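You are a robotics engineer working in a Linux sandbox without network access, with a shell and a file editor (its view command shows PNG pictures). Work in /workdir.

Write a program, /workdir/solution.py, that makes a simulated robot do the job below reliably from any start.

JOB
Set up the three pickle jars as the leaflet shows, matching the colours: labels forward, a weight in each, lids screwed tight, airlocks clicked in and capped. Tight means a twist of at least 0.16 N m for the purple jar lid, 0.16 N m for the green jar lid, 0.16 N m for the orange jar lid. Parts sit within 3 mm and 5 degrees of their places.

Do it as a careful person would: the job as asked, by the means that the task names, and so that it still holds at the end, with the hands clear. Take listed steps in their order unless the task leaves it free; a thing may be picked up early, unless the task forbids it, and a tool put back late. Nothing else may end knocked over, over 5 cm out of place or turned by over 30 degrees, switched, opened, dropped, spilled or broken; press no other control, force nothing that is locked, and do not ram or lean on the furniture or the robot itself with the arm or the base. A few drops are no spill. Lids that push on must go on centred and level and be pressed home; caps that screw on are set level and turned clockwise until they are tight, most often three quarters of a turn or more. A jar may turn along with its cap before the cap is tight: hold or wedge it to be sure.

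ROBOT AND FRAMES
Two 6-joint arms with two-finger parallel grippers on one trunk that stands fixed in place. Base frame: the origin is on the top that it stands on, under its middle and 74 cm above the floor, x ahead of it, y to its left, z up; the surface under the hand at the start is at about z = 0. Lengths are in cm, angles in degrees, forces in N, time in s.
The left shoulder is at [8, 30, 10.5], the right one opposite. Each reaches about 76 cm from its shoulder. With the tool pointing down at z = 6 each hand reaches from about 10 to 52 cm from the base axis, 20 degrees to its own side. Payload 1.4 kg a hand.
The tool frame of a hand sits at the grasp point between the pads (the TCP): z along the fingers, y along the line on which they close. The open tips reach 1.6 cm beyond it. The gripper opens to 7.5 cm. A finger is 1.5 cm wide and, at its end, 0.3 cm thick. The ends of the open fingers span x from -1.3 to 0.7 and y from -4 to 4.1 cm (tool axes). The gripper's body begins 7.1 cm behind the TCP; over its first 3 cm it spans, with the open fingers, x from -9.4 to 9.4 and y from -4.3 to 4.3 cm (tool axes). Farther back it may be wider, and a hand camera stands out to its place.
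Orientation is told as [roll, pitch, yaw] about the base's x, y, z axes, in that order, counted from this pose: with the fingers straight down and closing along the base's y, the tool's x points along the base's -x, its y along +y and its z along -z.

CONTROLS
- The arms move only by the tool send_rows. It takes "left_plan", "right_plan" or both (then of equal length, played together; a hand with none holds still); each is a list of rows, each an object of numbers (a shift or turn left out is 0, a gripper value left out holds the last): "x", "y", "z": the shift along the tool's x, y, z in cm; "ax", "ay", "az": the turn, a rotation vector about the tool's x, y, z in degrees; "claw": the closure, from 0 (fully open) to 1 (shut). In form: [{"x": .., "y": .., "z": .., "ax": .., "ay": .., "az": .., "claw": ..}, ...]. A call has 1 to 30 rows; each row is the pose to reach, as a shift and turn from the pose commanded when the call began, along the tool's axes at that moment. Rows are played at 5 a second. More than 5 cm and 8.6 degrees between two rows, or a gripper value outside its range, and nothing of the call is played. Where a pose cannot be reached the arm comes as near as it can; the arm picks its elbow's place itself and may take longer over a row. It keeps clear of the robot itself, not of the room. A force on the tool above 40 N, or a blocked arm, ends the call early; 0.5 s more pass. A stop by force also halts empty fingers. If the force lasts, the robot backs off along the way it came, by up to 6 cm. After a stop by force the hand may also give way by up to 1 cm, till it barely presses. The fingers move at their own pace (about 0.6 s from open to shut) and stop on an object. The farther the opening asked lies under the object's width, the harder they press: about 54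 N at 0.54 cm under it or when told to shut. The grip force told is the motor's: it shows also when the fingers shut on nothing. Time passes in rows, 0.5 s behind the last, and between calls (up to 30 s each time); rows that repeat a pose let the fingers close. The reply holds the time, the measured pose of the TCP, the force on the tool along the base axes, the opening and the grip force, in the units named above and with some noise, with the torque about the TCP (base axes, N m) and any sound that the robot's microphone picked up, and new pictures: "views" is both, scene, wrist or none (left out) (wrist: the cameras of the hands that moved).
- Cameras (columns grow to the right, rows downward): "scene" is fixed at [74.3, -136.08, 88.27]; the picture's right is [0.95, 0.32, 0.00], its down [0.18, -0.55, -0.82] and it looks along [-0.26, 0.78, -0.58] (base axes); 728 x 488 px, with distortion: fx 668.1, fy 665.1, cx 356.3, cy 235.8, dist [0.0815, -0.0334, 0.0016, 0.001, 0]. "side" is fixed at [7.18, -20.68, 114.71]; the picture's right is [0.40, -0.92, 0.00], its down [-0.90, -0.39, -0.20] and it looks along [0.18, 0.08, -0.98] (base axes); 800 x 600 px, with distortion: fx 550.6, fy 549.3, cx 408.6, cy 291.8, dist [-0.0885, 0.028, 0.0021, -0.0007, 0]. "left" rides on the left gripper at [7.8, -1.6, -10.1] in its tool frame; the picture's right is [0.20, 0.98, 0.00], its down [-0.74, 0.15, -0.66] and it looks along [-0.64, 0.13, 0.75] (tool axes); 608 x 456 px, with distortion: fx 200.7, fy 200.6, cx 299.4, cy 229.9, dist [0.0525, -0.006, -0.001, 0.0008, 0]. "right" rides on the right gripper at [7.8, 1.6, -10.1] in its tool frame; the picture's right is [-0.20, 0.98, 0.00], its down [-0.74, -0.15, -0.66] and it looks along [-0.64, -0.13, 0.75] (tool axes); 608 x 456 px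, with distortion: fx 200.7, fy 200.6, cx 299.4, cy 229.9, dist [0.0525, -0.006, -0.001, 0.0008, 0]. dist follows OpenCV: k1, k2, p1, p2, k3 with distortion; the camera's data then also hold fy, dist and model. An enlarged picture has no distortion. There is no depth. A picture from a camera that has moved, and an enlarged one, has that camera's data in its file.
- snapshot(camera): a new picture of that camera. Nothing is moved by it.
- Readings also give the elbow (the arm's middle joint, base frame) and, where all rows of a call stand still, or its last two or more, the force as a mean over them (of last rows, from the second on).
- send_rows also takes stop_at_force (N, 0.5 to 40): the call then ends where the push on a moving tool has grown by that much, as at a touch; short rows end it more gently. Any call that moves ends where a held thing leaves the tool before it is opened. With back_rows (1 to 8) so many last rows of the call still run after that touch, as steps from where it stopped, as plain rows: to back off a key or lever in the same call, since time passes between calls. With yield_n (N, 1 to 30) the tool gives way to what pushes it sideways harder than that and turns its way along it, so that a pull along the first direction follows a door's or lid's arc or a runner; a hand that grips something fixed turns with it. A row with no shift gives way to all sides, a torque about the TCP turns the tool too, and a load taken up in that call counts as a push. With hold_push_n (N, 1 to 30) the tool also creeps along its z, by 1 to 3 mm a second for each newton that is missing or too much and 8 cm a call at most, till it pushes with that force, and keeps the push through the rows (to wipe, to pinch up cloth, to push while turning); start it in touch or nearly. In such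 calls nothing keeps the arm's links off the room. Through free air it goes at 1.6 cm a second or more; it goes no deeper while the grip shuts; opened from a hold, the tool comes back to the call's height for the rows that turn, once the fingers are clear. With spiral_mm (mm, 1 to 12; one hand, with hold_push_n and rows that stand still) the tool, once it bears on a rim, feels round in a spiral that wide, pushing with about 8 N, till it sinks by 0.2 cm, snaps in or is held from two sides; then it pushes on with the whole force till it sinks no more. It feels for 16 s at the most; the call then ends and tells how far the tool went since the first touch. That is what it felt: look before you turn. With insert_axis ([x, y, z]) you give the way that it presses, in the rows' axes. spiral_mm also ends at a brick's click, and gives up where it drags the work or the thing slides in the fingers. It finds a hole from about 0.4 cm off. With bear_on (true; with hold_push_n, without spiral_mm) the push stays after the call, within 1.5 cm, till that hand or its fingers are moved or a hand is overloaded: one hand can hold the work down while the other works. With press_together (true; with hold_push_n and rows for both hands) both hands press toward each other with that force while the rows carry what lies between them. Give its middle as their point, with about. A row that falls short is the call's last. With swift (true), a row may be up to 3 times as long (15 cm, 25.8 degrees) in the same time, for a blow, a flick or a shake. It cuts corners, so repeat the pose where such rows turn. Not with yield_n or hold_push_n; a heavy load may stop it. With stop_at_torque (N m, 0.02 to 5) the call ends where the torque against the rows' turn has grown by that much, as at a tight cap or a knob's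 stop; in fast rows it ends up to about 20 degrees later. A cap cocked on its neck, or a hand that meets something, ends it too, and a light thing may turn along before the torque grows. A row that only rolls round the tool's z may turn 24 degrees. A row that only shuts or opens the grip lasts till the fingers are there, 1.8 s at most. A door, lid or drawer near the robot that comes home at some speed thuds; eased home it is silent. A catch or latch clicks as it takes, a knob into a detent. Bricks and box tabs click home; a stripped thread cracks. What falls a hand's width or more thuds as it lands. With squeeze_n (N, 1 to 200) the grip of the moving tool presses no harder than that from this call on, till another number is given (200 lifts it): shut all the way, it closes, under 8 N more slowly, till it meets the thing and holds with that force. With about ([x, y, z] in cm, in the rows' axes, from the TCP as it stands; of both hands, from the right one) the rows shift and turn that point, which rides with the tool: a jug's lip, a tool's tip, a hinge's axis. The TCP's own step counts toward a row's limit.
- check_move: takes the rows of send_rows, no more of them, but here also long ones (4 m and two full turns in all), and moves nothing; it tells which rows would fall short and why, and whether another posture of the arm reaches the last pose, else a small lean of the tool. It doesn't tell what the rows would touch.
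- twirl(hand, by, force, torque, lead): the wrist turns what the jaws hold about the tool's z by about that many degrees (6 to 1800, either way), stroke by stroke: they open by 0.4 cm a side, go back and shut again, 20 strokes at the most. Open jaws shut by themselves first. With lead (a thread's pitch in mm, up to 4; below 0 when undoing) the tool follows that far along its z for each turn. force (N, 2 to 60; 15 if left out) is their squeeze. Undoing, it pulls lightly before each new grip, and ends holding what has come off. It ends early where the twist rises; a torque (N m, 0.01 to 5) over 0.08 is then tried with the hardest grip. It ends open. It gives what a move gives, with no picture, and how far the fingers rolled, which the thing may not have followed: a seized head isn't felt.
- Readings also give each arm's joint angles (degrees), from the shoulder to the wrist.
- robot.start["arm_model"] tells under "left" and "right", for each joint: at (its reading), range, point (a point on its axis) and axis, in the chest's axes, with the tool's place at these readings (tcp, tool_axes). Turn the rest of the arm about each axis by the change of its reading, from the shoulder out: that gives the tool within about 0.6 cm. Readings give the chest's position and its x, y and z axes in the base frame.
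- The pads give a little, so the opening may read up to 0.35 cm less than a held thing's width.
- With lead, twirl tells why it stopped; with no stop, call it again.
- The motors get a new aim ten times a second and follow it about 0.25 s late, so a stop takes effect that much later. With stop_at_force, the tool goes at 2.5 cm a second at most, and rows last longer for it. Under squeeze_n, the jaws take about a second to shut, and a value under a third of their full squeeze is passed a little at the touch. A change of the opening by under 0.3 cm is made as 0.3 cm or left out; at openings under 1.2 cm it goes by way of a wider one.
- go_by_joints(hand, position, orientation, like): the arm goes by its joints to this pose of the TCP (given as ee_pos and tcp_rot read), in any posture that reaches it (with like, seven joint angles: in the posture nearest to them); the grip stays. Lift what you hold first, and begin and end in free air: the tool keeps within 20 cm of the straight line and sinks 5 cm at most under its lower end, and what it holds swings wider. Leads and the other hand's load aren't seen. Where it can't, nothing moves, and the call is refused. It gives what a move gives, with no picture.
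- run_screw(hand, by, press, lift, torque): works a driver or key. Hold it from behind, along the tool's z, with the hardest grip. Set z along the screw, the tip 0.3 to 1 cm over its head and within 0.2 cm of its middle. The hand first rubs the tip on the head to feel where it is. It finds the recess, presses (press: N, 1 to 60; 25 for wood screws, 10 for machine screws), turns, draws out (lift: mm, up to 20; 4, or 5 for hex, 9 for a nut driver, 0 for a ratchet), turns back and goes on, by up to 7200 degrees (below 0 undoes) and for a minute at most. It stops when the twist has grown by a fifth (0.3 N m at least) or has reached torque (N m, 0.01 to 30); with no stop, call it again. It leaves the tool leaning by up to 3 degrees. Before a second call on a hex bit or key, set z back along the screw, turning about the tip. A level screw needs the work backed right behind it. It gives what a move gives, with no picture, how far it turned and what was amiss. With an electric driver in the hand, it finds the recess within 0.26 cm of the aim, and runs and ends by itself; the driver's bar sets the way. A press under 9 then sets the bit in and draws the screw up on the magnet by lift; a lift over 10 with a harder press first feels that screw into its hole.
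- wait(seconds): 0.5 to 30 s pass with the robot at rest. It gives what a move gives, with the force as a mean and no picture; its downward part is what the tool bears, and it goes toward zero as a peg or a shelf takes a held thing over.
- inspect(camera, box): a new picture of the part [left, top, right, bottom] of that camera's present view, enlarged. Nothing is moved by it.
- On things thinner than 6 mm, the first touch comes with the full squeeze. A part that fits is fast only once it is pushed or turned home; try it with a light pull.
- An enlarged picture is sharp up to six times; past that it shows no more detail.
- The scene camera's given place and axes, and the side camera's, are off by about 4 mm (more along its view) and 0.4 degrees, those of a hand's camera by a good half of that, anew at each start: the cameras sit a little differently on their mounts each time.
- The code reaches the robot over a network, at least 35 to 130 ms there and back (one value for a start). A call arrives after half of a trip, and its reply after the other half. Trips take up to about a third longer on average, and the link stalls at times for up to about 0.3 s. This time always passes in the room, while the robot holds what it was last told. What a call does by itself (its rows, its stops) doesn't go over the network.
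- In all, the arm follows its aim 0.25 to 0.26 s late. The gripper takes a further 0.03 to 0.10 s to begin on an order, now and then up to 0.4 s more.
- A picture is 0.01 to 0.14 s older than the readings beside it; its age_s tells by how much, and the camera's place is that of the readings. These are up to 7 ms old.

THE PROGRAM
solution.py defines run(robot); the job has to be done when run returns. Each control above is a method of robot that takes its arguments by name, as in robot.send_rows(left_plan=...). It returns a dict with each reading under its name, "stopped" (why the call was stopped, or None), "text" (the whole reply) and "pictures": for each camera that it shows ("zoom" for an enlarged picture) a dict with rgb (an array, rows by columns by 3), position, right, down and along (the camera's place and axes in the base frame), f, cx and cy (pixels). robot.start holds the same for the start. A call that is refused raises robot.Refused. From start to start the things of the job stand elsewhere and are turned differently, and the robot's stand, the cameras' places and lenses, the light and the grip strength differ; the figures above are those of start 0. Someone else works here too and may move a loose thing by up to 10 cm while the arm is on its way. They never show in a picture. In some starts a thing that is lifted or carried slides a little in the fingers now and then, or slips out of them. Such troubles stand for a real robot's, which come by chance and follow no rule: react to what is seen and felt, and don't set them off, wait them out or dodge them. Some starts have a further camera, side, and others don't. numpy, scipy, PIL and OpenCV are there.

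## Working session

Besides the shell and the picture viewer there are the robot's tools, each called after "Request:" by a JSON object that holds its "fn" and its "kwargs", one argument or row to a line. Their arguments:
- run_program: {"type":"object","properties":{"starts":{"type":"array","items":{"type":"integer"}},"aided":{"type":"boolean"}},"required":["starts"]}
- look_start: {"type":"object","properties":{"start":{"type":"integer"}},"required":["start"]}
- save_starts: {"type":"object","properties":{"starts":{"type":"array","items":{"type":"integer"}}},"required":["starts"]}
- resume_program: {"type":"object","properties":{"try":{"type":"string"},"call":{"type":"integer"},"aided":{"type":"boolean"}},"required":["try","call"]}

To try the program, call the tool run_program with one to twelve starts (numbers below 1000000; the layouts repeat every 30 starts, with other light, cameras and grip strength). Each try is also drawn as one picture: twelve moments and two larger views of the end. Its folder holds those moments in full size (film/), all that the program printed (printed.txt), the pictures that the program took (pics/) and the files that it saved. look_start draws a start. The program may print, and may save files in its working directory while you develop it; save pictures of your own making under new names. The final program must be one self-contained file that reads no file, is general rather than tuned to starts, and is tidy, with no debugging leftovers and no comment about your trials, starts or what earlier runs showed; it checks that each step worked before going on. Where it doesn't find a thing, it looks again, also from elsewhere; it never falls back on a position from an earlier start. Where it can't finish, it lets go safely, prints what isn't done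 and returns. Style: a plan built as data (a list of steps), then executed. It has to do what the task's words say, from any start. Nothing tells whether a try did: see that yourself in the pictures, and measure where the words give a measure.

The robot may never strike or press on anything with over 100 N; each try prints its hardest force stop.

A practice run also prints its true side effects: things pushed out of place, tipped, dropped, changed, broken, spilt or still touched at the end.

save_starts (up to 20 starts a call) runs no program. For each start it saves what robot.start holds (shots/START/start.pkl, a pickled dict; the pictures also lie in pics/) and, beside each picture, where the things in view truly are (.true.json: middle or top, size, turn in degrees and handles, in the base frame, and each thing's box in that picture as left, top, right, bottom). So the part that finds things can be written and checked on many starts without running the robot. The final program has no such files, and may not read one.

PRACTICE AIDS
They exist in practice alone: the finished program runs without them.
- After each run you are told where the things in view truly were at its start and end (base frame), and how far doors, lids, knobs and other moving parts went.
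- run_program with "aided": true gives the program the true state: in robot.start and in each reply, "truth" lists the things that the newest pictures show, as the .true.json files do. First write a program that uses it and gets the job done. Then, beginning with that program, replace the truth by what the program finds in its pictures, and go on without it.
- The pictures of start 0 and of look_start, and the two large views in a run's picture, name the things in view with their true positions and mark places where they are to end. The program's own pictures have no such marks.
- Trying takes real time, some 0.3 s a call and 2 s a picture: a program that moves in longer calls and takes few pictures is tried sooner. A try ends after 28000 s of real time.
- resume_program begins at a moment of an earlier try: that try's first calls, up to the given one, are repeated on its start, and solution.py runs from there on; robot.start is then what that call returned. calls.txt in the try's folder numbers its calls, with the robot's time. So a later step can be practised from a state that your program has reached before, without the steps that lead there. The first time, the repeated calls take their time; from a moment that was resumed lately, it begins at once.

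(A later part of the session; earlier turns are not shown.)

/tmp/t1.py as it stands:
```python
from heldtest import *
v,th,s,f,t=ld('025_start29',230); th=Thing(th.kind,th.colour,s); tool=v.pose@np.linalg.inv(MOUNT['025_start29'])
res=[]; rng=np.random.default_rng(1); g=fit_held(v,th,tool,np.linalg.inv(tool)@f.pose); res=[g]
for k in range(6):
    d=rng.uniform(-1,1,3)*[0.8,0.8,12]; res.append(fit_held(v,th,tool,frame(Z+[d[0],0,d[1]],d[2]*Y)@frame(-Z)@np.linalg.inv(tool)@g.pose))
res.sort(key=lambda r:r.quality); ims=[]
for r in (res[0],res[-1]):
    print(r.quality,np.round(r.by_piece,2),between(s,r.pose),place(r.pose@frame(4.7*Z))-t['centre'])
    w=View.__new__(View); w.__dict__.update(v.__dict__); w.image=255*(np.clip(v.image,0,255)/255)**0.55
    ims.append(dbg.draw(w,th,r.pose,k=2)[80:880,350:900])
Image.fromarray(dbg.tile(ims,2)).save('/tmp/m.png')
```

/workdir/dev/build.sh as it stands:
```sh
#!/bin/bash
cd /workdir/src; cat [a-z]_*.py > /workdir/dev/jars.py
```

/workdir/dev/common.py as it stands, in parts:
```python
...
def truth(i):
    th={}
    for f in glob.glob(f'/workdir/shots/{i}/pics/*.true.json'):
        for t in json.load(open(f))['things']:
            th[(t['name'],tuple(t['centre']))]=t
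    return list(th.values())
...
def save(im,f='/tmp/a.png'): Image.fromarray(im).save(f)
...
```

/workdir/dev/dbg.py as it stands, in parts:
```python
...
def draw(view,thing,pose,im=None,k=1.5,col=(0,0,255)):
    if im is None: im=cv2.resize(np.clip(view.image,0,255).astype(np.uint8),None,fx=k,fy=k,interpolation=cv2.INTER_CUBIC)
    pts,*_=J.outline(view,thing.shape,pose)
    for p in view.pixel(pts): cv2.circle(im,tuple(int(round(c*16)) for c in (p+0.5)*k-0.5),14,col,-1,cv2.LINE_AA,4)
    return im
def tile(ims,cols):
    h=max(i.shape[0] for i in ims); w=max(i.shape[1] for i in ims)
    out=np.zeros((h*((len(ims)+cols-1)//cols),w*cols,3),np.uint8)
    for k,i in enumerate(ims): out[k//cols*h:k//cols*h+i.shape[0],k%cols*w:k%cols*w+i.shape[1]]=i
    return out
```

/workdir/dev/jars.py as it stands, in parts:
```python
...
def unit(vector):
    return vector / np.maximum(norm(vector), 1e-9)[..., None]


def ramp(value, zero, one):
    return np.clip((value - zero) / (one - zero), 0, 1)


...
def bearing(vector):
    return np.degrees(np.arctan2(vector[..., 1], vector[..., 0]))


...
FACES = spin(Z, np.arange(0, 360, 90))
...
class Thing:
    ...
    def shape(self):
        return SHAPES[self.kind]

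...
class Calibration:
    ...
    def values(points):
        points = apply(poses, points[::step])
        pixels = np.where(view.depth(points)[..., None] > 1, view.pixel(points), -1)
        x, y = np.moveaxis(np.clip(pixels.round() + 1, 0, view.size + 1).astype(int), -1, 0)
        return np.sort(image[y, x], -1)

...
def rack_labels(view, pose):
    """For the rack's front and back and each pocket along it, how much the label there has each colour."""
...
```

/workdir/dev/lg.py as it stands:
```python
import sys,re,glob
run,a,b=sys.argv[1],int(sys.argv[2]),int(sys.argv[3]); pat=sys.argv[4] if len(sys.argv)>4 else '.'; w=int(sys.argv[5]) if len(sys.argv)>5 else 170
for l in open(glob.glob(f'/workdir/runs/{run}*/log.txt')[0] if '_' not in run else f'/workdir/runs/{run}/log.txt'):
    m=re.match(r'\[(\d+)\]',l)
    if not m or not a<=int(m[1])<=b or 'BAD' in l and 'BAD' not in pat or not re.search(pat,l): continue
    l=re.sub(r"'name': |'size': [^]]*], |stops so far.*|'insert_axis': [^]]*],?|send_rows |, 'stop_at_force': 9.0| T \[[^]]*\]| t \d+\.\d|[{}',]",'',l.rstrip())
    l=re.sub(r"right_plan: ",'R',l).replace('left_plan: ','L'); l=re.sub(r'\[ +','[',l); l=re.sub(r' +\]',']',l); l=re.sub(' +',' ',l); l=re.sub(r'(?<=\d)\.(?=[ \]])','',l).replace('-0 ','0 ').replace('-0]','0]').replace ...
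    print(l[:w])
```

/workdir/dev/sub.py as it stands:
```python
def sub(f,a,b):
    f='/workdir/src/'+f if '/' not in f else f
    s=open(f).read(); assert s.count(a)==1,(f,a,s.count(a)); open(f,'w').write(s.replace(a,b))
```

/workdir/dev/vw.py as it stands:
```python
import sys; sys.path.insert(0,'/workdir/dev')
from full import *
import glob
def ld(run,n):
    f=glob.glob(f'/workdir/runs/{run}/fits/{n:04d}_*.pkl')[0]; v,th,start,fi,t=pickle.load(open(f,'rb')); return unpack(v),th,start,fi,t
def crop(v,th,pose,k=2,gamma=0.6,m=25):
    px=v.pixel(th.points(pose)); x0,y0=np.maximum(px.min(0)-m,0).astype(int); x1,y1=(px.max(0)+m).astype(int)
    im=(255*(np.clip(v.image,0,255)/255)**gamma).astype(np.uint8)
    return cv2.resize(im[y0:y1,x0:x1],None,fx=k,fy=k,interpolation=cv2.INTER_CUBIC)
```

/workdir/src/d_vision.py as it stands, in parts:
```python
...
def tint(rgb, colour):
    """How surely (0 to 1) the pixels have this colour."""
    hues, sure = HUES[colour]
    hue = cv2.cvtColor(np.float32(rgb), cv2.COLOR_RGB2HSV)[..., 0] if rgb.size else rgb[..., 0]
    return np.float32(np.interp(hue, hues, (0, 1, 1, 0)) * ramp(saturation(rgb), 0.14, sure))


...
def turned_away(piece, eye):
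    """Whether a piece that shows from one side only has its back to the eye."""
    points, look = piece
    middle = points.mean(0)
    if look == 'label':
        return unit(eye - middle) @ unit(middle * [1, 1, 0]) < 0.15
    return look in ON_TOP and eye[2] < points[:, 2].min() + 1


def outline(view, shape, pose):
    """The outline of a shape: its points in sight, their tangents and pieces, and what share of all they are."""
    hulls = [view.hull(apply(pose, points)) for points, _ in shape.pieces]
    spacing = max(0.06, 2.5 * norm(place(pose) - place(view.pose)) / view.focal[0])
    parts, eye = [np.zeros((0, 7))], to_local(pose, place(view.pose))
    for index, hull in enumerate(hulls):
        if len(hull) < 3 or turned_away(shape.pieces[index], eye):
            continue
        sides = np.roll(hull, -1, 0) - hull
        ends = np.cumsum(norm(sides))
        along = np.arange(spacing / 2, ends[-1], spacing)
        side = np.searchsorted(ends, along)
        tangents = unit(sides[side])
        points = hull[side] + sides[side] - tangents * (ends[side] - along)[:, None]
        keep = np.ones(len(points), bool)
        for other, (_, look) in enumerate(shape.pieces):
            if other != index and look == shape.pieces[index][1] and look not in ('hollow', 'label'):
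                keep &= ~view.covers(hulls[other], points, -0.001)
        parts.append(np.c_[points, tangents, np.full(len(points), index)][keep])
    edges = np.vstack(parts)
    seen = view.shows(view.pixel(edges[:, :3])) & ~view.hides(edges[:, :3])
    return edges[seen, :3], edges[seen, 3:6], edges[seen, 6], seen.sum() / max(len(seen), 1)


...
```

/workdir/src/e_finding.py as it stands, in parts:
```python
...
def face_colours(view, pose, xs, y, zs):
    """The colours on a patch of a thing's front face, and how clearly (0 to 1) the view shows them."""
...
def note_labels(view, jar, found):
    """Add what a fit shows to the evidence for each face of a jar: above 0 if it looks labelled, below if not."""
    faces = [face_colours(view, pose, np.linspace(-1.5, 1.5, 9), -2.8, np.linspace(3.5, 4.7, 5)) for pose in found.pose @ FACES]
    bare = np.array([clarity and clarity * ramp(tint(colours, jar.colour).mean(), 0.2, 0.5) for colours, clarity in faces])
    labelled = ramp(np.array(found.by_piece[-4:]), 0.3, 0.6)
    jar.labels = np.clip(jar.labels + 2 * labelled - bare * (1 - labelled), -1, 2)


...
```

View /tmp/m.png

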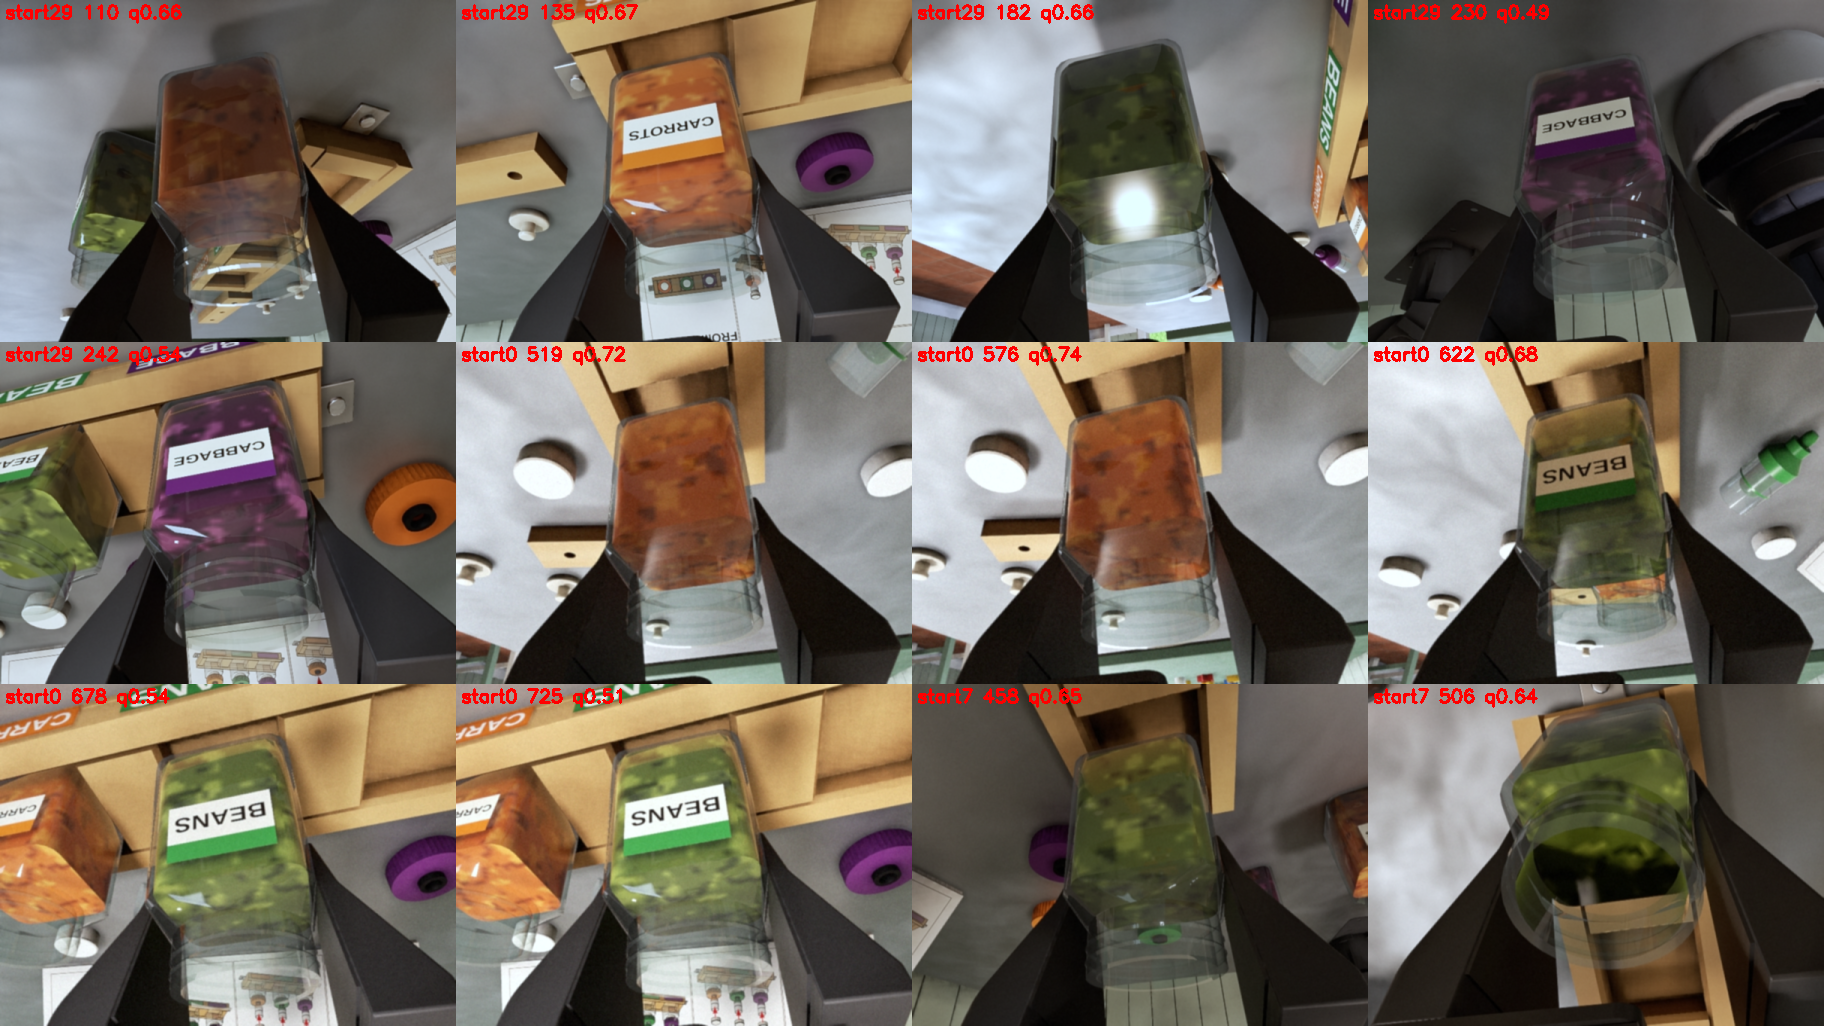

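```bash
cd /workdir/dev && cp /tmp/t1.py t1.py && python t1.py
```

```text
0.6395729004004991 [0.24 0.71 0.66 0.77 0.   0.   0.  ] [ 0.11  0.28 -0.42  0.2  -0.72 -0.41] [ 0.86  0.22 -0.08]
0.6999630632900206 [0.18 0.83 0.6  0.93 0.   0.   0.  ] [ 0.04  0.    0.12  1.74 -0.15 -0.02] [ 1.18 -0.02  0.46]
```

View /tmp/m.png

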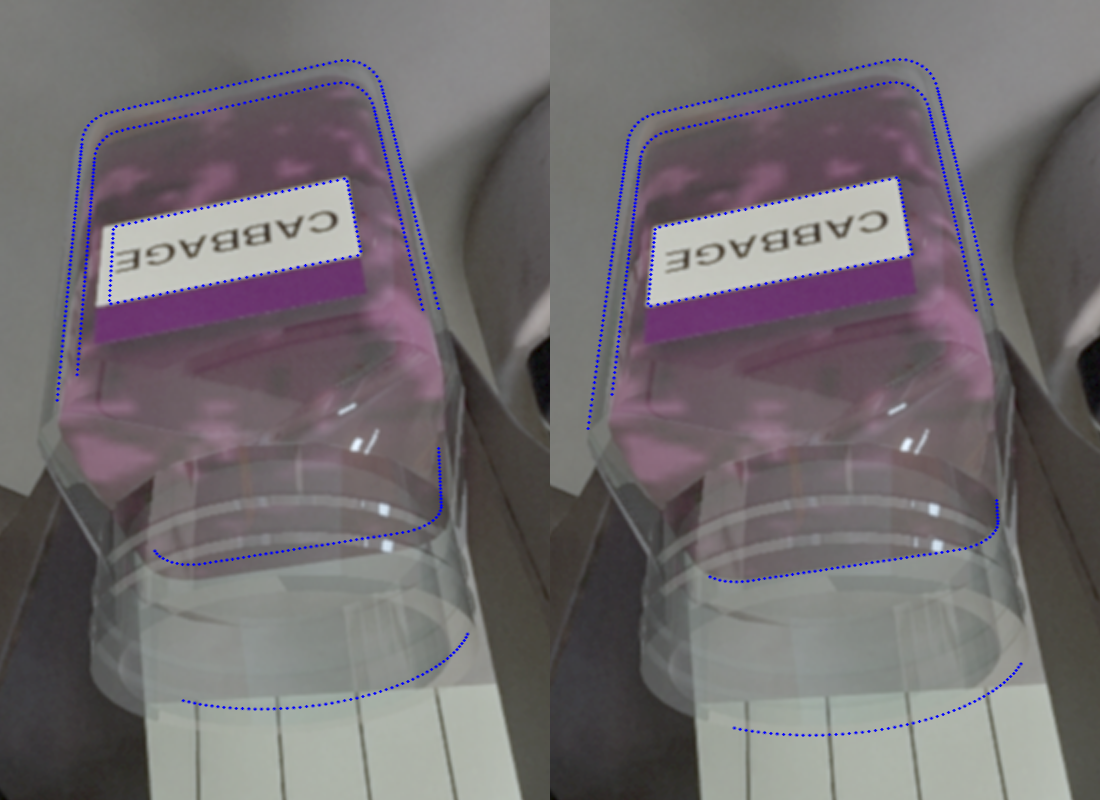

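```bash
cd /workdir/dev && python - <<'EOF'
from sub import sub
sub('d_vision.py','''        along = np.arange(spacing / 2, ends[-1], spacing)
''','''        along = np.arange(spacing / 2, ends[-1], spacing * (0.4 if shape.pieces[index][1] == 'label' else 1))
''')
EOF
./build.sh; OMP_NUM_THREADS=1 python heldtest.py 'jar'; OMP_NUM_THREADS=1 python jarfit.py;  grep held /tmp/jarfit.txt | grep -v "lab .0 0 0 0" | cut -c1-150;  grep WRONG /tmp/jarfit.txt; grep -v held /tmp/jarfit.txt | grep "^29.*pur" | cut -c1-150
```

```text
jar 308 misses 28 time 0.77
29 0110 orange jar     q 0.66 lab 0.1 lean 4/0 miss 0.2/3(0.63) 0.2/3(0.63)
0 0519 orange jar     q 0.71 lab 0.0 lean 2/2 miss 0.2/3(0.70) 0.2/2(0.69) 0.2/2(0.70) 0.2/3(0.70) 0.2/3(0.70) 0.2/3(0.70)
0 0573 orange jar     q 0.61 lab 0.0 lean 0/0 miss 0.4/6(0.57)
0 0580 orange jar     q 0.70 lab 0.0 lean 2/1 miss 0.2/2(0.68) 0.2/4(0.70)
0 0583 orange jar     q 0.68 lab 0.0 lean 1/1 miss 0.3/4(0.66) 0.1/3(0.68)
7 0461 green jar      q 0.61 lab 0.0 lean 1/1 miss 0.2/2(0.57)
7 0499 green jar      q 0.70 lab 0.0 lean 19/1 miss 1.4/13(0.58)
7 0502 green jar      q 0.60 lab 0.0 lean 27/27 miss 2.1/18(0.61) 2.1/18(0.61) 0.5/1(0.50) 2.1/18(0.61) 2.5/18(0.56)
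7 0506 green jar      q 0.63 lab 0.0 lean 1/18 miss 1.6/9(0.49) 1.8/13(0.51) 1.6/9(0.52) 1.1/0(0.55)
7 0514 green jar      q 0.62 lab 0.0 lean 1/18 miss 2.6/28(0.44) 0.8/0(0.45) 1.9/16(0.50) 0.8/0(0.61) 1.9/16(0.53)
29 0132 held ora d 14 q 0.79>1.33 q0 1.33 lab [0.9 0 0 0 ] ev [2 0 0 0] err [ 0.7 -1.3 -0.1] yaw 1 lean 2/0 
29 0135 held ora d 14 q 0.67>1.21 q0 1.21 lab [1 0 0 0] ev [2 0 0 0] err [ 1.3 -0.8 -0.2] yaw 1 lean 0/0 
29 0140 held ora d 14 q 0.68>1.23 q0 1.23 lab [1 0 0 0] ev [2 0 0 0] err [ 1.1 -0.7 -0.2] yaw 0 lean 0/1 
29 0146 held ora d 14 q 0.65>1.22 q0 1.21 lab [1 0 0 0] ev [2 0 0 0] err [ 1.1 -0.8 -0.2] yaw 0 lean 1/0 
29 0230 held pur d 15 q 0.49>1.02 q0 1.02 lab [0.9 0 0 0 ] ev [2 0 0 0] err [ 1.2 -0 0.5] yaw -0 lean 2/0 
29 0232 held pur d 15 q 0.46>1.06 q0 1.06 lab [0.9 0 0 0 ] ev [2 0 0 0] err [ 1.4 -0.5 -0.1] yaw 1 lean 2/1 
29 0236 held pur d 16 q 0.51>0.99 q0 0.99 lab [0.9 0 0 0 ] ev [2 0 0 0] err [ 1.3 -0.6 -0.2] yaw 0 lean 6/5 
29 0242 held pur d 15 q 0.54>1.05 q0 1.05 lab [0.9 0 0 0 ] ev [2 0 0 0] err [ 1.2 -0.6 -0.1] yaw -0 lean 8/8 
0 0619 held gre d 14 q 0.54>1.05 q0 1.05 lab [0.9 0 0 0 ] ev [2 0 0 0] err [0.6 0.5 0.2] yaw -0 lean 2/0 
0 0622 held gre d 14 q 0.68>1.04 q0 1.03 lab [0.7 0 0 0 ] ev [2 0 0 0] err [ 1 0.1 -0.1] yaw -0 lean 2/3 
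0 0625 held gre d 14 q 0.64>1.02 q0 1.01 lab [0.7 0 0 0 ] ev [2 0 0 0] err [ 1 0.1 -0.1] yaw -0 lean 0/1 
0 0628 held gre d 14 q 0.64>1.00 q0 1.00 lab [0.7 0 0 0 ] ev [2 0 0 0] err [ 0.9 0 -0.1] yaw 0 lean 0/1 
0 0672 held gre d 14 q 0.64>1.01 q0 1.01 lab [0.7 0 0 0 ] ev [2 0 0 0] err [ 1 0 -0.2] yaw 0 lean 1/0 
0 0674 held gre d 14 q 0.50>1.02 q0 1.02 lab [0.9 0 0 0 ] ev [2 0 0 0] err [ 1 0.3 -0.1] yaw 0 lean 0/1 
0 0678 held gre d 15 q 0.54>1.02 q0 1.02 lab [0.9 0 0 0 ] ev [2 0 0 0] err [ 1 0.3 -0.1] yaw -1 lean 4/5 
0 0683 held gre d 15 q 0.62>1.06 q0 1.06 lab [0.9 0 0 0 ] ev [2 0 0 0] err [ 1 0.3 -0.2] yaw -1 lean 5/6 
0 0698 held gre d 14 q 0.51>1.07 q0 1.07 lab [0.9 0 0 0 ] ev [2 0 0 0] err [ 1 0.1 -0.2] yaw -0 lean 6/6 
0 0700 held gre d 15 q 0.63>1.15 q0 1.15 lab [0.9 0 0 0 ] ev [2 0 0 0] err [ 1 -0 -0.1] yaw 0 lean 8/8 
0 0716 held gre d 14 q 0.60>1.11 q0 1.11 lab [0.9 0 0 0 ] ev [2 0 0 0] err [0.9 0.1 0 ] yaw -0 lean 0/1 
0 0719 held gre d 14 q 0.46>1.01 q0 1.01 lab [0.9 0 0 0 ] ev [2 0 0 0] err [ 0.9 0.3 -0.1] yaw 0 lean 0/1 
0 0725 held gre d 15 q 0.51>1.03 q0 1.02 lab [0.9 0 0 0 ] ev [2 0 0 0] err [ 1 0.2 -0.1] yaw -0 lean 5/6 
0 0731 held gre d 15 q 0.48>1.03 q0 1.02 lab [0.9 0 0 0 ] ev [2 0 0 0] err [ 0.9 0.1 -0.2] yaw -1 lean 5/5 
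7 0485 sure gre d114 q 0.54>0.60 lab [0 0.6 0 0 ] ev [0 1.9 0 0 ] err [-0.4 -0.2 -0 ] yaw 1 lean 0/0 WRONG
29 0207 sure pur d115 q 0.37>0.58 lab [0.5 0 0 0 ] ev [1.4 0 0 0 ] err [ 1.4 -0.5 -0.4] yaw -1 lean 0/0 
29 0208 sure pur d126 q 0.00>0.00 lab [0 0 0 0] ev [0 0 0 0] err [ 1.4 -0.5 -0.2] yaw -1 lean 0/0 
29 0210 sure pur d 21 q 0.48>0.67 lab [0.7 0 0 0 ] ev [ 2 0 0 -0.6] err [1.2 0.1 0.4] yaw -1 lean 0/0 
29 0214 sure pur d 18 q 0.58>0.88 lab [0.9 0 0 0 ] ev [2 0 0 0] err [ 1.1 -0.1 0.4] yaw -1 lean 0/0 
29 0216 sure pur d115 q 0.46>1.05 lab [0.5 0 0 0 ] ev [1.4 0 0 0 ] err [ 1.4 -0.6 -0.2] yaw -1 lean 0/0 
29 0217 sure pur d126 q 0.47>0.77 lab [0.8 0 0 0 ] ev [ 2 0 0 -0.7] err [ 1.3 -0 -0.4] yaw 0 lean 0/0 
29 0219 sure pur d 18 q 0.60>0.85 lab [0.9 0 0 0 ] ev [2 0 0 0] err [ 1.1 -0.1 0.3] yaw -1 lean 0/0 
29 0222 sure pur d 19 q 0.55>0.84 lab [0.9 0 0 0 ] ev [2 0 0 0] err [ 1.1 -0.1 0.4] yaw -0 lean 0/0 
```

```bash
cd /workdir/dev && python - <<'EOF'
from sub import sub
sub('d_vision.py',"unit(middle * [1, 1, 0]) < 0.15","unit(middle * [1, 1, 0]) < 0.3")
sub('e_finding.py','''    faces = [face_colours(view, pose, np.linspace(-1.5, 1.5, 9), -2.8, np.linspace(3.5, 4.7, 5)) for pose in found.pose @ FACES]
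    bare = np.array([clarity and clarity * ramp(tint(colours, jar.colour).mean(), 0.2, 0.5) for colours, clarity in faces])
    labelled = ramp(np.array(found.by_piece[-4:]), 0.3, 0.6)
    jar.labels = np.clip(jar.labels + 2 * labelled - bare * (1 - labelled), -1, 2)''','''    evidence = []
    for pose, outlined in zip(found.pose @ FACES, ramp(np.array(found.by_piece[-4:]), 0.3, 0.6)):
        colours, clarity = face_colours(view, pose, np.linspace(-1.5, 1.5, 9), -2.8, np.linspace(3.5, 4.7, 5))
        evidence.append(clarity and clarity * (2 * outlined - (1 - outlined) * ramp(tint(colours, jar.colour).mean(), 0.2, 0.5)))
    jar.labels = np.clip(jar.labels + np.array(evidence), -1, 2)''')
EOF
./build.sh; OMP_NUM_THREADS=1 python jarfit.py; grep WRONG /tmp/jarfit.txt; grep -v held /tmp/jarfit.txt | awk '{print $1,$2,$4,$5,$6,$7,$8,$9,$10,$11,$12,$13,$14,$15,$16,$17,$18,$19,$20,$21,$22,$23,$24,$25,$26,$27,$28,$29}' | sed 's/ lab .*ev/ ev/' | grep -v " d1[012][0-9]" | head -70
```

```text
29 0092 ora d 21 q 0.74>0.74 ev [ 0 0 -1 0] err [ 1.1 -0.1 -0.1] yaw 1 lean 0/0 
29 0095 ora d 21 q 0.69>0.69 ev [ 0 -1 0 0] err [ 1.4 -0.4 0.2] yaw 1 lean 0/0 
29 0099 ora d 19 q 0.74>0.77 ev [ 0 0 0 -1] err [ 0.8 -0.3 -0.1] yaw -1 lean 0/0 
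29 0102 ora d 18 q 0.68>0.69 ev [ 0 -0.9 0 0 ] err [ 1.4 -0.5 -0 ] yaw 0 lean
29 0104 ora d 18 q 0.67>0.68 ev [ 0 -0.8 0 0 ] err [ 1.4 -0.6 0 ] yaw 0 lean
29 0118 ora d 18 q 0.67>0.67 ev [ 0 -0.7 0 0 ] err [ 0.8 -0.9 -0.1] yaw 1 lean 0/0
29 0123 ora d 18 q 0.68>0.99 ev [1.6 0 0 0 ] err [ 0.8 -1.1 -0.1] yaw -0 lean 0/0
29 0125 ora d 18 q 0.68>0.97 ev [1.6 0 0 0 ] err [ 0.8 -1.2 -0.1] yaw -0 lean 0/0
29 0153 ora d 18 q 0.61>0.98 ev [1.4 0 0 0 ] err [ 1 -0.8 -0.2] yaw 0 lean 0/0
29 0155 ora d 98 q 0.41>0.81 ev [ 1.8 -0.7 0 0 ] err [ 1.1 -0.7 -0.2] yaw 1 lean
29 0157 ora d 21 q 0.63>0.93 ev [2 0 0 0] err [ 1.2 -0.8 -0.3] yaw 0 lean 1/0 
29 0159 ora d 21 q 0.57>0.58 ev [ 0 0 0 -1] err [ 1 -0.8 0 ] yaw 1 lean 0/0
29 0161 ora d 21 q 0.50>0.41 ev [ 0 0 0 -1] err [ 1 -0.7 -0.4] yaw 2 lean 1/0 
29 0168 gre d 19 q 0.59>0.86 ev [ 2 -0.8 0 0 ] err [ 0.9 -0.3 -0.2] yaw 1 lean
29 0171 gre d 18 q 0.67>0.67 ev [ 0 0 0 -1] err [ 1.1 -0.8 0 ] yaw -0 lean 0/0
29 0173 gre d 19 q 0.67>0.66 ev [ 0 0 0 -1] err [ 1.1 -0.9 0 ] yaw 0 lean 0/0
29 0176 gre d 18 q 0.67>0.68 ev [ 0 0 0 -0.4] err [ 1.1 -0.9 -0.1] yaw 0 lean 0/0 
29 0177 gre d 18 q 0.67>0.68 ev [ 0 0 0 -0.4] err [ 1.1 -0.9 -0.1] yaw 0 lean 0/0 
29 0200 gre d 18 q 0.58>0.59 ev [0 0 0 0] err [ 1.2 -0.9 -0.1] yaw 1 lean 1/0  
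29 0204 gre d 21 q 0.52>0.84 ev [2 0 0 0] err [ 1.5 -0.6 -0.2] yaw 2 lean 1/0 
29 0210 pur d 21 q 0.48>0.67 ev [ 1.6 0 0 -0.6] err [1.2 0.1 0.4] yaw -1 lean 0/0 
29 0214 pur d 18 q 0.58>0.88 ev [1.5 0 0 0 ] err [ 1.1 -0.1 0.4] yaw -1 lean 0/0
29 0219 pur d 18 q 0.60>0.85 ev [1.3 0 0 0 ] err [ 1.1 -0.1 0.3] yaw -1 lean 0/0
29 0222 pur d 19 q 0.55>0.84 ev [1.3 0 0 0 ] err [ 1.1 -0.1 0.4] yaw -0 lean 0/0
0 0497 ora d145 q 0.85>0.85 ev [0 0 0 0] err [ 0.6 0.7 -0.2] yaw 2 lean 0/0   
0 0499 ora d 21 q 0.66>0.94 ev [ 1.8 -1 0 0 ] err [ 1 -0 -0.1] yaw 1 lean
0 0503 ora d 21 q 0.64>0.64 ev [ 0 -0.2 -1 0 ] err [ 0.6 0.2 -0.2] yaw 1 lean 0/0
0 0506 ora d 20 q 0.71>1.03 ev [ 2 -0.4 0 0 ] err [ 0.8 0 -0 ] yaw 0
0 0510 ora d 17 q 0.74>0.74 ev [ 0 0 -0.8 0 ] err [ 0.7 0.2 -0.1] yaw 1 lean 0/0
0 0512 ora d 18 q 0.70>0.70 ev [ 0 0 -0.8 0 ] err [ 0.7 0.2 -0.1] yaw 0 lean 0/0
0 0541 ora d 17 q 0.62>0.62 ev [ 0 0 -0.7 0 ] err [ 0.7 0 -0.1] yaw 0 lean 1/0
0 0543 ora d137 q 0.48>0.80 ev [ 2 0 0 -0.6] err [ 0.7 0.4 -0.3] yaw -0 lean 1/0 
0 0546 ora d 21 q 0.52>0.52 ev [ 0 0 -1 0] err [ 0.9 0 -0 ] yaw 0 lean 0/0
0 0549 ora d 21 q 0.57>0.58 ev [ 0 0 0 -1] err [ 1.1 0.4 -0.2] yaw -1 lean 3/0 
0 0551 ora d 21 q 0.47>0.48 ev [ 0 -0 -1 0] err [ 0.9 -0.1 -0.1] yaw -0 lean 1/0 
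0 0554 ora d 20 q 0.61>0.61 ev [ 0 0 0 -1] err [ 1 0.5 -0.3] yaw 2 lean 2/0 
0 0561 ora d137 q 0.40>0.86 ev [ 2 0 0 -0.2] err [ 0.7 0.2 -0.1] yaw -2 lean 0/0 
0 0564 ora d 18 q 0.62>0.62 ev [ 0 0 0 -0.8] err [ 0.8 0.2 -0.2] yaw 0 lean 0/0 
0 0567 ora d 18 q 0.61>0.62 ev [ 0 0 0 -0.8] err [ 0.8 0.2 -0.3] yaw 1 lean 0/0 
0 0588 ora d 17 q 0.59>0.59 ev [ 0 0 0 -0.7] err [ 0.8 0 -0.1] yaw 2 lean 1/0 
0 0590 ora d137 q 0.43>0.79 ev [ 1 -1 0 0] err [ 0.7 0.2 -0.2] yaw 2 lean 1/0 
0 0592 ora d 21 q 0.55>0.55 ev [ 0 0 0 -1] err [0.9 0 0 ] yaw 1 lean 1/0 
0 0595 ora d 21 q 0.57>0.90 ev [2 0 0 0] err [ 1 0.3 -0.2] yaw 0 lean 1/0  
0 0599 gre d159 q 0.47>0.47 ev [0 0 0 0] err [ 0.6 0.7 -0.2] yaw 1 lean 0/0   
0 0602 gre d 20 q 0.57>0.58 ev [ 0 0 -0.8 -0.7] err [1 0.6 0.1] yaw 1 lean 0/0  
0 0605 gre d 21 q 0.54>0.87 ev [ 2 0 0 -0.1] err [0.5 0.4 0.1] yaw -0 lean 0/0 
0 0607 gre d 21 q 0.54>0.87 ev [ 2 0 0 -0.1] err [0.5 0.4 0.1] yaw -0 lean 0/0 
0 0610 gre d 17 q 0.60>0.89 ev [1.4 0 0 0 ] err [0.7 0.5 0.1] yaw -0 lean 0/0 
0 0613 gre d 18 q 0.55>0.88 ev [1.5 0 0 0 ] err [0.7 0.5 0.1] yaw -0 lean 0/0 
0 0635 gre d 18 q 0.57>0.91 ev [1.4 0 0 0 ] err [ 0.9 0.1 -0.1] yaw 0 lean 0/0
0 0637 gre d144 q 0.53>0.53 ev [ 0 -0.2 0 0 ] err [ 0.9 -0.1 -0 ] yaw 2 lean 1/0
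0 0639 gre d 21 q 0.41>0.41 ev [ 0 -1 0 0] err [ 1.2 0.2 -0.7] yaw 0 lean 0/0 
0 0641 gre d 20 q 0.43>0.64 ev [2 0 0 0] err [ 1.1 0.1 -0 ] yaw 0 lean 1/0
0 0644 gre d 21 q 0.46>0.46 ev [ 0 -1 0 0] err [ 0.9 0.2 -0.3] yaw 1 lean 1/0 
0 0647 gre d 20 q 0.44>0.67 ev [2 0 0 0] err [ 1 0.1 -0 ] yaw 0 lean 1/0
0 0654 gre d145 q 0.56>0.56 ev [ 0 -0.2 0 0 ] err [ 0.8 -0 -0.1] yaw 2 lean 0/0 
0 0656 gre d 21 q 0.44>0.67 ev [2 0 0 0] err [1.1 0.1 0 ] yaw -1 lean 0/0 
0 0659 gre d 20 q 0.46>0.47 ev [ 0 -1 -0.1 0 ] err [ 1.3 1.5 -0.5] yaw 2 lean 0/0
0 0662 gre d 21 q 0.45>0.65 ev [1.8 0 0 0 ] err [ 1.1 -0 -0.1] yaw -0 lean 0/0
0 0665 gre d 18 q 0.60>0.94 ev [1.5 0 0 0 ] err [ 0.9 0 -0.2] yaw 0 lean 0/0
0 0667 gre d 17 q 0.56>0.91 ev [1.5 0 0 0 ] err [ 0.9 -0.1 -0.2] yaw 1 lean 0/0
0 0705 gre d 17 q 0.64>0.83 ev [1 0 0 0] err [ 0.8 0.1 -0.1] yaw -0 lean 0/0 
0 0710 gre d 18 q 0.63>0.85 ev [1.4 0 0 0 ] err [ 0.8 0.1 -0.1] yaw -0 lean 0/0
0 0711 gre d 18 q 0.64>0.86 ev [1.4 0 0 0 ] err [ 0.8 0.1 -0.1] yaw -0 lean 0/0
7 0435 gre d 20 q 0.63>0.88 ev [ 0.8 0 0 -1 ] err [-0.7 0.2 -0.1] yaw -1 lean 0/0
7 0439 gre d 20 q 0.57>0.60 ev [ 0 0 -0.7 -0.1] err [-0.3 -0.1 -0 ] yaw 0 lean 0/0 
7 0442 gre d 20 q 0.66>0.97 ev [ 1.8 0 0 -1 ] err [-0.6 0 -0.1] yaw -0 lean 0/0
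7 0445 gre d 20 q 0.60>0.59 ev [ 0 0 -0.2 0 ] err [ 0.1 -0.4 -0.1] yaw -3 lean 0/0
7 0447 gre d 17 q 0.66>0.67 ev [ 0 0 -0.7 0 ] err [-0.4 -0.2 -0 ] yaw 0 lean 0/0
7 0449 gre d 17 q 0.65>0.66 ev [ 0 0 -0.8 0 ] err [-0.4 -0.2 0 ] yaw 0 lean 0/0
```

```bash
cd /workdir/dev && python lg.py 025_start7 0 60 'sight_rack|==|!!' 130 | head -40; python lg.py 025_start7 60 431 '==|!!| NO |~' 150 | grep -v identify | head -70
```

```text
[0] == survey
[5] == calibrate right
[7] sight_rack rack ok q 0.69 vis 1.00 moved [-0.2 0 0.7 -1 -1.4 -2.3] at [32.13 -25.19 1.85] lean 1.7 right
[9] sight_rack rack ok q 0.76 vis 0.83 moved [0.5 -0.1 0.1 0 0.3 0.3] at [31.8 -25.29 1.3] lean 0.3 right
[11] sight_rack rack ok q 0.73 vis 0.73 moved [0.2 -0.2 0.2 -1.1 -0.3 0.5] at [32.18 -25.19 1.42] lean 1.1 right
[13] sight_rack rack ok q 0.63 vis 1.00 moved [0.3 0 0 -0.1 -0.5 0.1] at [31.58 -25 1.23] lean 0.5 right
[15] sight_rack rack ok q 0.68 vis 1.00 moved [0 0 0 0.2 0 0] at [31.48 -25.29 1.19] lean 0.2 right
[17] sight_rack rack ok q 0.59 vis 0.78 moved [0.2 -0.3 0.1 -0.5 -0.3 -0.2] at [31.79 -25.04 1.26] lean 0.6 right
[19] sight_rack rack ok q 0.73 vis 0.80 moved [0.1 -0.1 0 0 -0.1 -0.2] at [31.6 -25.15 1.16] lean 0.1 right
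[21] sight_rack rack ok q 0.68 vis 1.00 moved [0 0.1 0 0 0 0.1] at [31.4 -25.18 1.16] lean 0.0 right
[23] sight_rack rack ok q 0.63 vis 0.86 moved [0 0 0.1 0 0 0.2] at [31.41 -25.24 1.31] lean 0.0 right
[25] sight_rack rack ok q 0.65 vis 0.95 moved [0 0 0 0.1 0 0.1] at [31.44 -25.16 1.2] lean 0.1 right
[25] !! survey the racks labels cannot be made out
[25] == recover
[27] == survey
[31] == calibrate right
[33] sight_rack rack ok q 0.65 vis 1.00 moved [-0.3 0.7 -0.1 0.5 0.4 0.4] at [31.5 -25.24 1.09] lean 0.7 right
[35] sight_rack rack ok q 0.77 vis 0.85 moved [-0.3 0.7 -0.2 1.1 0.6 0.4] at [31.45 -25.28 1.05] lean 1.3 right
[38] sight_rack rack ok q 0.82 vis 0.64 moved [0 0.7 0.1 0.7 -0.1 0.7] at [31.42 -25.05 1.33] lean 0.8 right
[41] sight_rack rack ok q 0.63 vis 1.00 moved [0.1 0.4 -0.1 0.4 -0.1 0.2] at [31.73 -24.97 1.08] lean 0.4 right
[43] sight_rack rack ok q 0.70 vis 1.00 moved [-0.1 0.6 0 0.5 0.3 0.7] at [31.4 -25.25 1.22] lean 0.6 right
[45] sight_rack rack ok q 0.60 vis 0.76 moved [-0.2 0.6 -0.2 0.6 0.1 0.6] at [31.32 -25.27 1.02] lean 0.6 right
[47] sight_rack rack ok q 0.73 vis 0.79 moved [-0.1 0.6 0 0.5 0.2 0.7] at [31.36 -25.25 1.23] lean 0.5 right
[49] sight_rack rack ok q 0.65 vis 1.00 moved [-0.1 0.4 0 0.3 0.2 0.5] at [31.51 -25.17 1.18] lean 0.4 right
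[51] sight_rack rack ok q 0.64 vis 0.88 moved [-0.1 0.4 0.1 0.3 -0.2 0.9] at [31.55 -25.23 1.29] lean 0.4 right
[53] sight_rack rack ok q 0.63 vis 0.97 moved [0 0.3 -0.1 0.4 0.3 0.2] at [31.62 -25.19 1.14] lean 0.5 right
[56] == search
[176] == lay_out
[176] == seat_jar green
[176] == put_in jar green
[178] m weight NO q 0.00 vis 1.00 moved [0 0 0 0 0 0] at [-2.05 -73.91 1.23] lean 0.0 err [-30.65 -9.31 0.03] tilt 0 yaw -13.0 0 side
[179] m weight NO q 0.45 vis 0.50 moved [0 -0.2 0 0 0 0] at [-2.05 -74.1 1.23] lean 0.0 err [-30.65 -9.5 0.03] tilt 0 yaw -13.0 0 scene
[179] == lose weight@[-2.08 -73.9 1.01]
[179] !! lose the weight is no longer where it was
[179] !! put_in the weight is no longer where it was
[179] !! seat_jar the weight is no longer where it was
[179] == recover
[181] == search
[254] == seat_jar green
[254] == put_in jar green
[256] m weight NO q 0.00 vis 1.00 moved [0.1 0.3 0 0 0 0] at [-4.04 -71.36 1.22] lean 0.0 err [-32.64 -6.76 0.02] tilt 0 yaw -13.0 0 side
[257] m weight NO q 0.30 vis 0.56 moved [0.2 -0.1 0 0 0 0] at [-3.85 -71.69 1.23] lean 0.0 err [-32.45 -7.09 0.03] tilt 0 yaw -13.0 0 scene
[257] == lose weight@[-4.09 -71.64 1]
[257] !! lose the weight is no longer where it was
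[257] !! put_in the weight is no longer where it was
[257] !! seat_jar the weight is no longer where it was
[257] == recover
[259] == search
[388] == seat_jar green
[388] == put_in jar green
[390] m weight NO q 0.00 vis 1.00 moved [0 0 0 0 0 0] at [-2.62 -73.03 1.24] lean 0.0 err [-31.22 -8.43 0.04] tilt 0 yaw -13.0 0 side
[391] m weight NO q 0.49 vis 0.47 moved [0.4 -0.8 0 0 0 0] at [-2.15 -73.83 1.24] lean 0.0 err [-30.75 -9.23 0.04] tilt 0 yaw -13.0 0 scene
[391] == lose weight@[-2.58 -73 1.01]
[391] !! lose the weight is no longer where it was
[391] !! put_in the weight is no longer where it was
[391] !! seat_jar the weight is no longer where it was
[391] == recover
[393] == search
[428] == seat_jar green
[428] == put_in jar green
```

```bash
cd /workdir/dev && python - <<'EOF'
from vw import *
for n in (7,9,11,13,15,17,19,21,23,25,51,53):
    v,th,s,f,t=ld('025_start7',n); L=rack_labels(v,f.pose); print(n,'yaw %.0f'%bearing(f.pose[:3,0]),L[0].round(2).tolist(),L[1].round(2).tolist())
ims=[]
for n in (7,15,23,25):
    v,th,s,f,t=ld('025_start7',n); ims.append(dbg.draw(v,th,f.pose,k=1))
Image.fromarray(dbg.tile(ims,2)).save('/tmp/m.png')
EOF
python lg.py 025_start7 56 176 'identify (weight|cap) ok' 190;  python lg.py 025_start7 181 428 'identify (weight|cap) ok' 190; python - <<'EOF'
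import sys; sys.path.insert(0,'/workdir/dev')
from common import *
for t in truth(7).values() if isinstance(truth(7),dict) else truth(7):
    if 'weight' in t['name'] or 'cap' in t['name']: print(t['name'],t['centre'])
EOF
```

```text
7 yaw 87 [[0.0, 0.0, 0.0], [0.0, 0.0, 0.0], [0.0, 0.0, 0.0]] [[0.0, 0.05, 0.25], [0.0, 0.01, 0.26], [0.0, 0.0, 0.47]]
9 yaw 89 [[0.0, 0.0, 0.0], [0.0, 0.0, 0.0], [0.0, 0.0, 0.0]] [[0.0, 0.0, 0.0], [0.0, 0.0, 0.0], [0.0, 0.0, 0.0]]
11 yaw 89 [[0.0, 0.0, 0.0], [0.0, 0.0, 0.0], [0.0, 0.0, 0.0]] [[0.0, 0.0, 0.0], [0.0, 0.1, 0.24], [0.0, 0.0, 0.37]]
13 yaw 90 [[0.0, 0.0, 0.0], [0.0, 0.0, 0.0], [0.0, 0.0, 0.0]] [[0.0, 0.94, 0.0], [0.0, 0.32, 0.0], [0.0, 0.0, 0.91]]
15 yaw 91 [[0.0, 0.0, 0.0], [0.0, 0.0, 0.0], [0.0, 0.0, 0.0]] [[0.01, 0.0, 0.04], [0.0, 0.06, 0.0], [0.0, 0.0, 0.21]]
17 yaw 91 [[0.0, 0.0, 0.0], [0.0, 0.0, 0.0], [0.0, 0.0, 0.0]] [[0.0, 0.0, 0.02], [0.0, 0.04, 0.03], [0.0, 0.0, 0.0]]
19 yaw 90 [[0.0, 0.0, 0.0], [0.0, 0.0, 0.0], [0.0, 0.0, 0.0]] [[0.0, 0.0, 0.0], [0.0, 0.0, 0.0], [0.0, 0.0, 0.0]]
21 yaw 91 [[0.0, 0.0, 0.0], [0.0, 0.0, 0.0], [0.0, 0.0, 0.0]] [[0.02, 0.0, 0.05], [0.0, 0.19, 0.0], [0.0, 0.0, 0.56]]
23 yaw 91 [[0.0, 0.0, 0.0], [0.0, 0.0, 0.0], [0.0, 0.0, 0.0]] [[0.0, 0.0, 0.0], [0.0, 0.0, 0.0], [0.0, 0.0, 0.0]]
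25 yaw 91 [[0.0, 0.0, 0.0], [0.0, 0.0, 0.0], [0.0, 0.0, 0.0]] [[0.02, 0.58, 0.01], [0.0, 0.31, 0.0], [0.0, 0.0, 0.9]]
51 yaw 90 [[0.0, 0.0, 0.0], [0.0, 0.0, 0.0], [0.0, 0.0, 0.0]] [[0.0, 0.0, 0.0], [0.0, 0.0, 0.0], [0.0, 0.0, 0.0]]
53 yaw 89 [[0.0, 0.0, 0.0], [0.0, 0.0, 0.0], [0.0, 0.0, 0.0]] [[0.02, 0.57, 0.04], [0.0, 0.29, 0.0], [0.0, 0.0, 0.89]]
[78] identify cap ok q 0.85 vis 0.74 [0.93 0.76] moved [-0.2 0.1 0 0 0 0] at [43.79 -32.88 0.8] lean 0.0 err [-0.31 -0.28 0] tilt 0 yaw -134.0 0 merit 0.33
[79] identify cap ok q 0.81 vis 1.00 [0.9 0.7] moved [-0.4 0 0 0 0 0] at [49.21 -46.61 0.81] lean 0.0 err [-0.49 -0.21 0.01] tilt 0 yaw 149.0 0 merit 0.28
[80] identify cap ok q 0.82 vis 1.00 [0.9 0.71] moved [0.8 0 0 0 0 0] at [48.79 -56.17 0.81] lean 0.0 err [-0.61 -0.17 0.01] tilt 0 yaw 168.0 0 merit 0.29
[81] identify cap ok q 0.66 vis 1.00 [0.58 0.76] moved [0.7 1.1 0 0 0 0] at [27.91 -64.34 0.84] lean 0.0 err [-21.49 -8.34 0.04] tilt 0 yaw 168.0 0 merit 0.23
[83] identify cap ok q 0.71 vis 1.00 [0.69 0.73] moved [0.9 0.3 0.1 0 0 0] at [12.92 -13.09 0.85] lean 0.0 err [-31.18 19.51 0.05] tilt 0 yaw -134.0 0 merit 0.24
[92] identify weight ok q 0.62 vis 1.00 [0.51 0.88] moved [0 0.7 0 0 0 0] at [27.98 -64.68 1.22] lean 0.0 err [-0.62 -0.08 0.02] tilt 0 yaw -13.0 0 merit 0.33
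[99] identify weight ok q 0.83 vis 0.69 [0.78 0.89] moved [-0.2 0.1 0 0 0 0] at [16.55 -40.45 1.22] lean 0.0 err [-0.45 0.05 0.02] tilt 0 yaw 6.0 0 merit 0.44
[105] identify cap ok q 0.71 vis 1.00 [0.7 0.73] moved [-0.3 -0.1 0.1 0 0 0] at [12.92 -13.09 0.85] lean 0.0 err [-31.18 19.51 0.05] tilt 0 yaw -134.0 0 merit 0.24
[113] identify cap ok q 0.71 vis 1.00 [0.68 0.74] moved [0.9 0.3 0.1 0 0 0] at [12.92 -13.08 0.86] lean 0.0 err [-31.18 19.52 0.06] tilt 0 yaw -134.0 0 merit 0.25
[129] identify cap ok q 0.70 vis 1.00 [0.68 0.73] moved [-0.3 -0.1 0.1 0 0 0] at [12.92 -13.09 0.85] lean 0.0 err [-31.18 19.51 0.05] tilt 0 yaw -134.0 0 merit 0.24
[157] identify cap ok q 0.71 vis 1.00 [0.7 0.73] moved [-0.3 -0.1 0.1 0 0 0] at [12.92 -13.09 0.85] lean 0.0 err [-31.18 19.51 0.05] tilt 0 yaw -134.0 0 merit 0.24
[166] identify weight ok q 0.42 vis 0.66 [0.37 0.47] moved [0.4 -1.5 0 0 0 0] at [9.62 -82.9 1.24] lean 0.0 err [-18.98 -18.3 0.04] tilt 0 yaw -13.0 0 merit 0.02
[171] identify weight ok q 0.48 vis 0.49 [0.44 0.55] moved [0.3 -0.5 0 0 0 0] at [-2.08 -73.9 1.23] lean 0.0 err [-30.68 -9.3 0.03] tilt 0 yaw -13.0 0 merit 0.10
[184] identify cap ok q 0.71 vis 1.00 [0.69 0.73] moved [0.9 0.3 0.1 0 0 0] at [12.92 -13.09 0.85] lean 0.0 err [-31.18 19.51 0.05] tilt 0 yaw -134.0 0 merit 0.24
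[209] identify cap ok q 0.72 vis 1.00 [0.71 0.73] moved [-0.3 -0.1 0.1 0 0 0] at [12.92 -13.09 0.85] lean 0.0 err [-31.18 19.51 0.05] tilt 0 yaw -134.0 0 merit 0.24
[232] identify cap ok q 0.71 vis 1.00 [0.69 0.73] moved [0.9 0.3 0.1 0 0 0] at [12.92 -13.09 0.85] lean 0.0 err [-31.18 19.51 0.05] tilt 0 yaw -134.0 0 merit 0.24
[243] identify weight ok q 0.35 vis 0.64 [0.28 0.5] moved [-0.1 0.2 0 0 0 0] at [-4.09 -71.64 1.22] lean 0.0 err [-32.69 -7.04 0.02] tilt 0 yaw -13.0 0 merit 0.00
[262] identify cap ok q 0.71 vis 1.00 [0.69 0.73] moved [0.9 0.3 0.1 0 0 0] at [12.92 -13.09 0.85] lean 0.0 err [-31.18 19.51 0.05] tilt 0 yaw -134.0 0 merit 0.24
[288] identify cap ok q 0.72 vis 1.00 [0.71 0.73] moved [-0.3 -0.1 0.1 0 0 0] at [12.92 -13.09 0.85] lean 0.0 err [-31.18 19.51 0.05] tilt 0 yaw -134.0 0 merit 0.24
[313] identify cap ok q 0.71 vis 1.00 [0.7 0.73] moved [0.9 0.3 0.1 0 0 0] at [12.92 -13.09 0.85] lean 0.0 err [-31.18 19.51 0.05] tilt 0 yaw -134.0 0 merit 0.24
[338] identify cap ok q 0.71 vis 1.00 [0.7 0.73] moved [-0.3 -0.1 0.1 0 0 0] at [12.92 -13.09 0.85] lean 0.0 err [-31.18 19.51 0.05] tilt 0 yaw -134.0 0 merit 0.24
[364] identify cap ok q 0.72 vis 1.00 [0.71 0.73] moved [-0.3 -0.1 0.1 0 0 0] at [12.92 -13.09 0.85] lean 0.0 err [-31.18 19.51 0.05] tilt 0 yaw -134.0 0 merit 0.24
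[379] identify weight ok q 0.38 vis 0.50 [0.32 0.5] moved [1 -0.8 0 0 0 0] at [-2.58 -73 1.24] lean 0.0 err [-31.18 -8.4 0.04] tilt 0 yaw -13.0 0 merit 0.02
[397] identify cap ok q 0.72 vis 1.00 [0.7 0.73] moved [0.9 0.3 0.1 0 0 0] at [12.92 -13.09 0.85] lean 0.0 err [-31.18 19.51 0.05] tilt 0 yaw -134.0 0 merit 0.24
[423] identify cap ok q 0.71 vis 1.00 [0.69 0.73] moved [0.9 0.3 0.1 0 0 0] at [12.92 -13.09 0.85] lean 0.0 err [-31.18 19.51 0.05] tilt 0 yaw -134.0 0 merit 0.24
[428] identify weight ok q 0.78 vis 1.00 [0.86 0.58] moved [1 0.4 0 0 0 0] at [12.95 -12.96 1.19] lean 0.0 err [0.05 0.04 -0.01] tilt 0 yaw 30.0 0 merit 0.26
pickle weight [12.9, -13.0, 1.2]
airlock cap [49.7, -46.4, 0.8]
pickle weight [17.0, -40.5, 1.2]
airlock cap [49.4, -56.0, 0.8]
pickle weight [28.6, -64.6, 1.2]
airlock cap [44.1, -32.6, 0.8]
```

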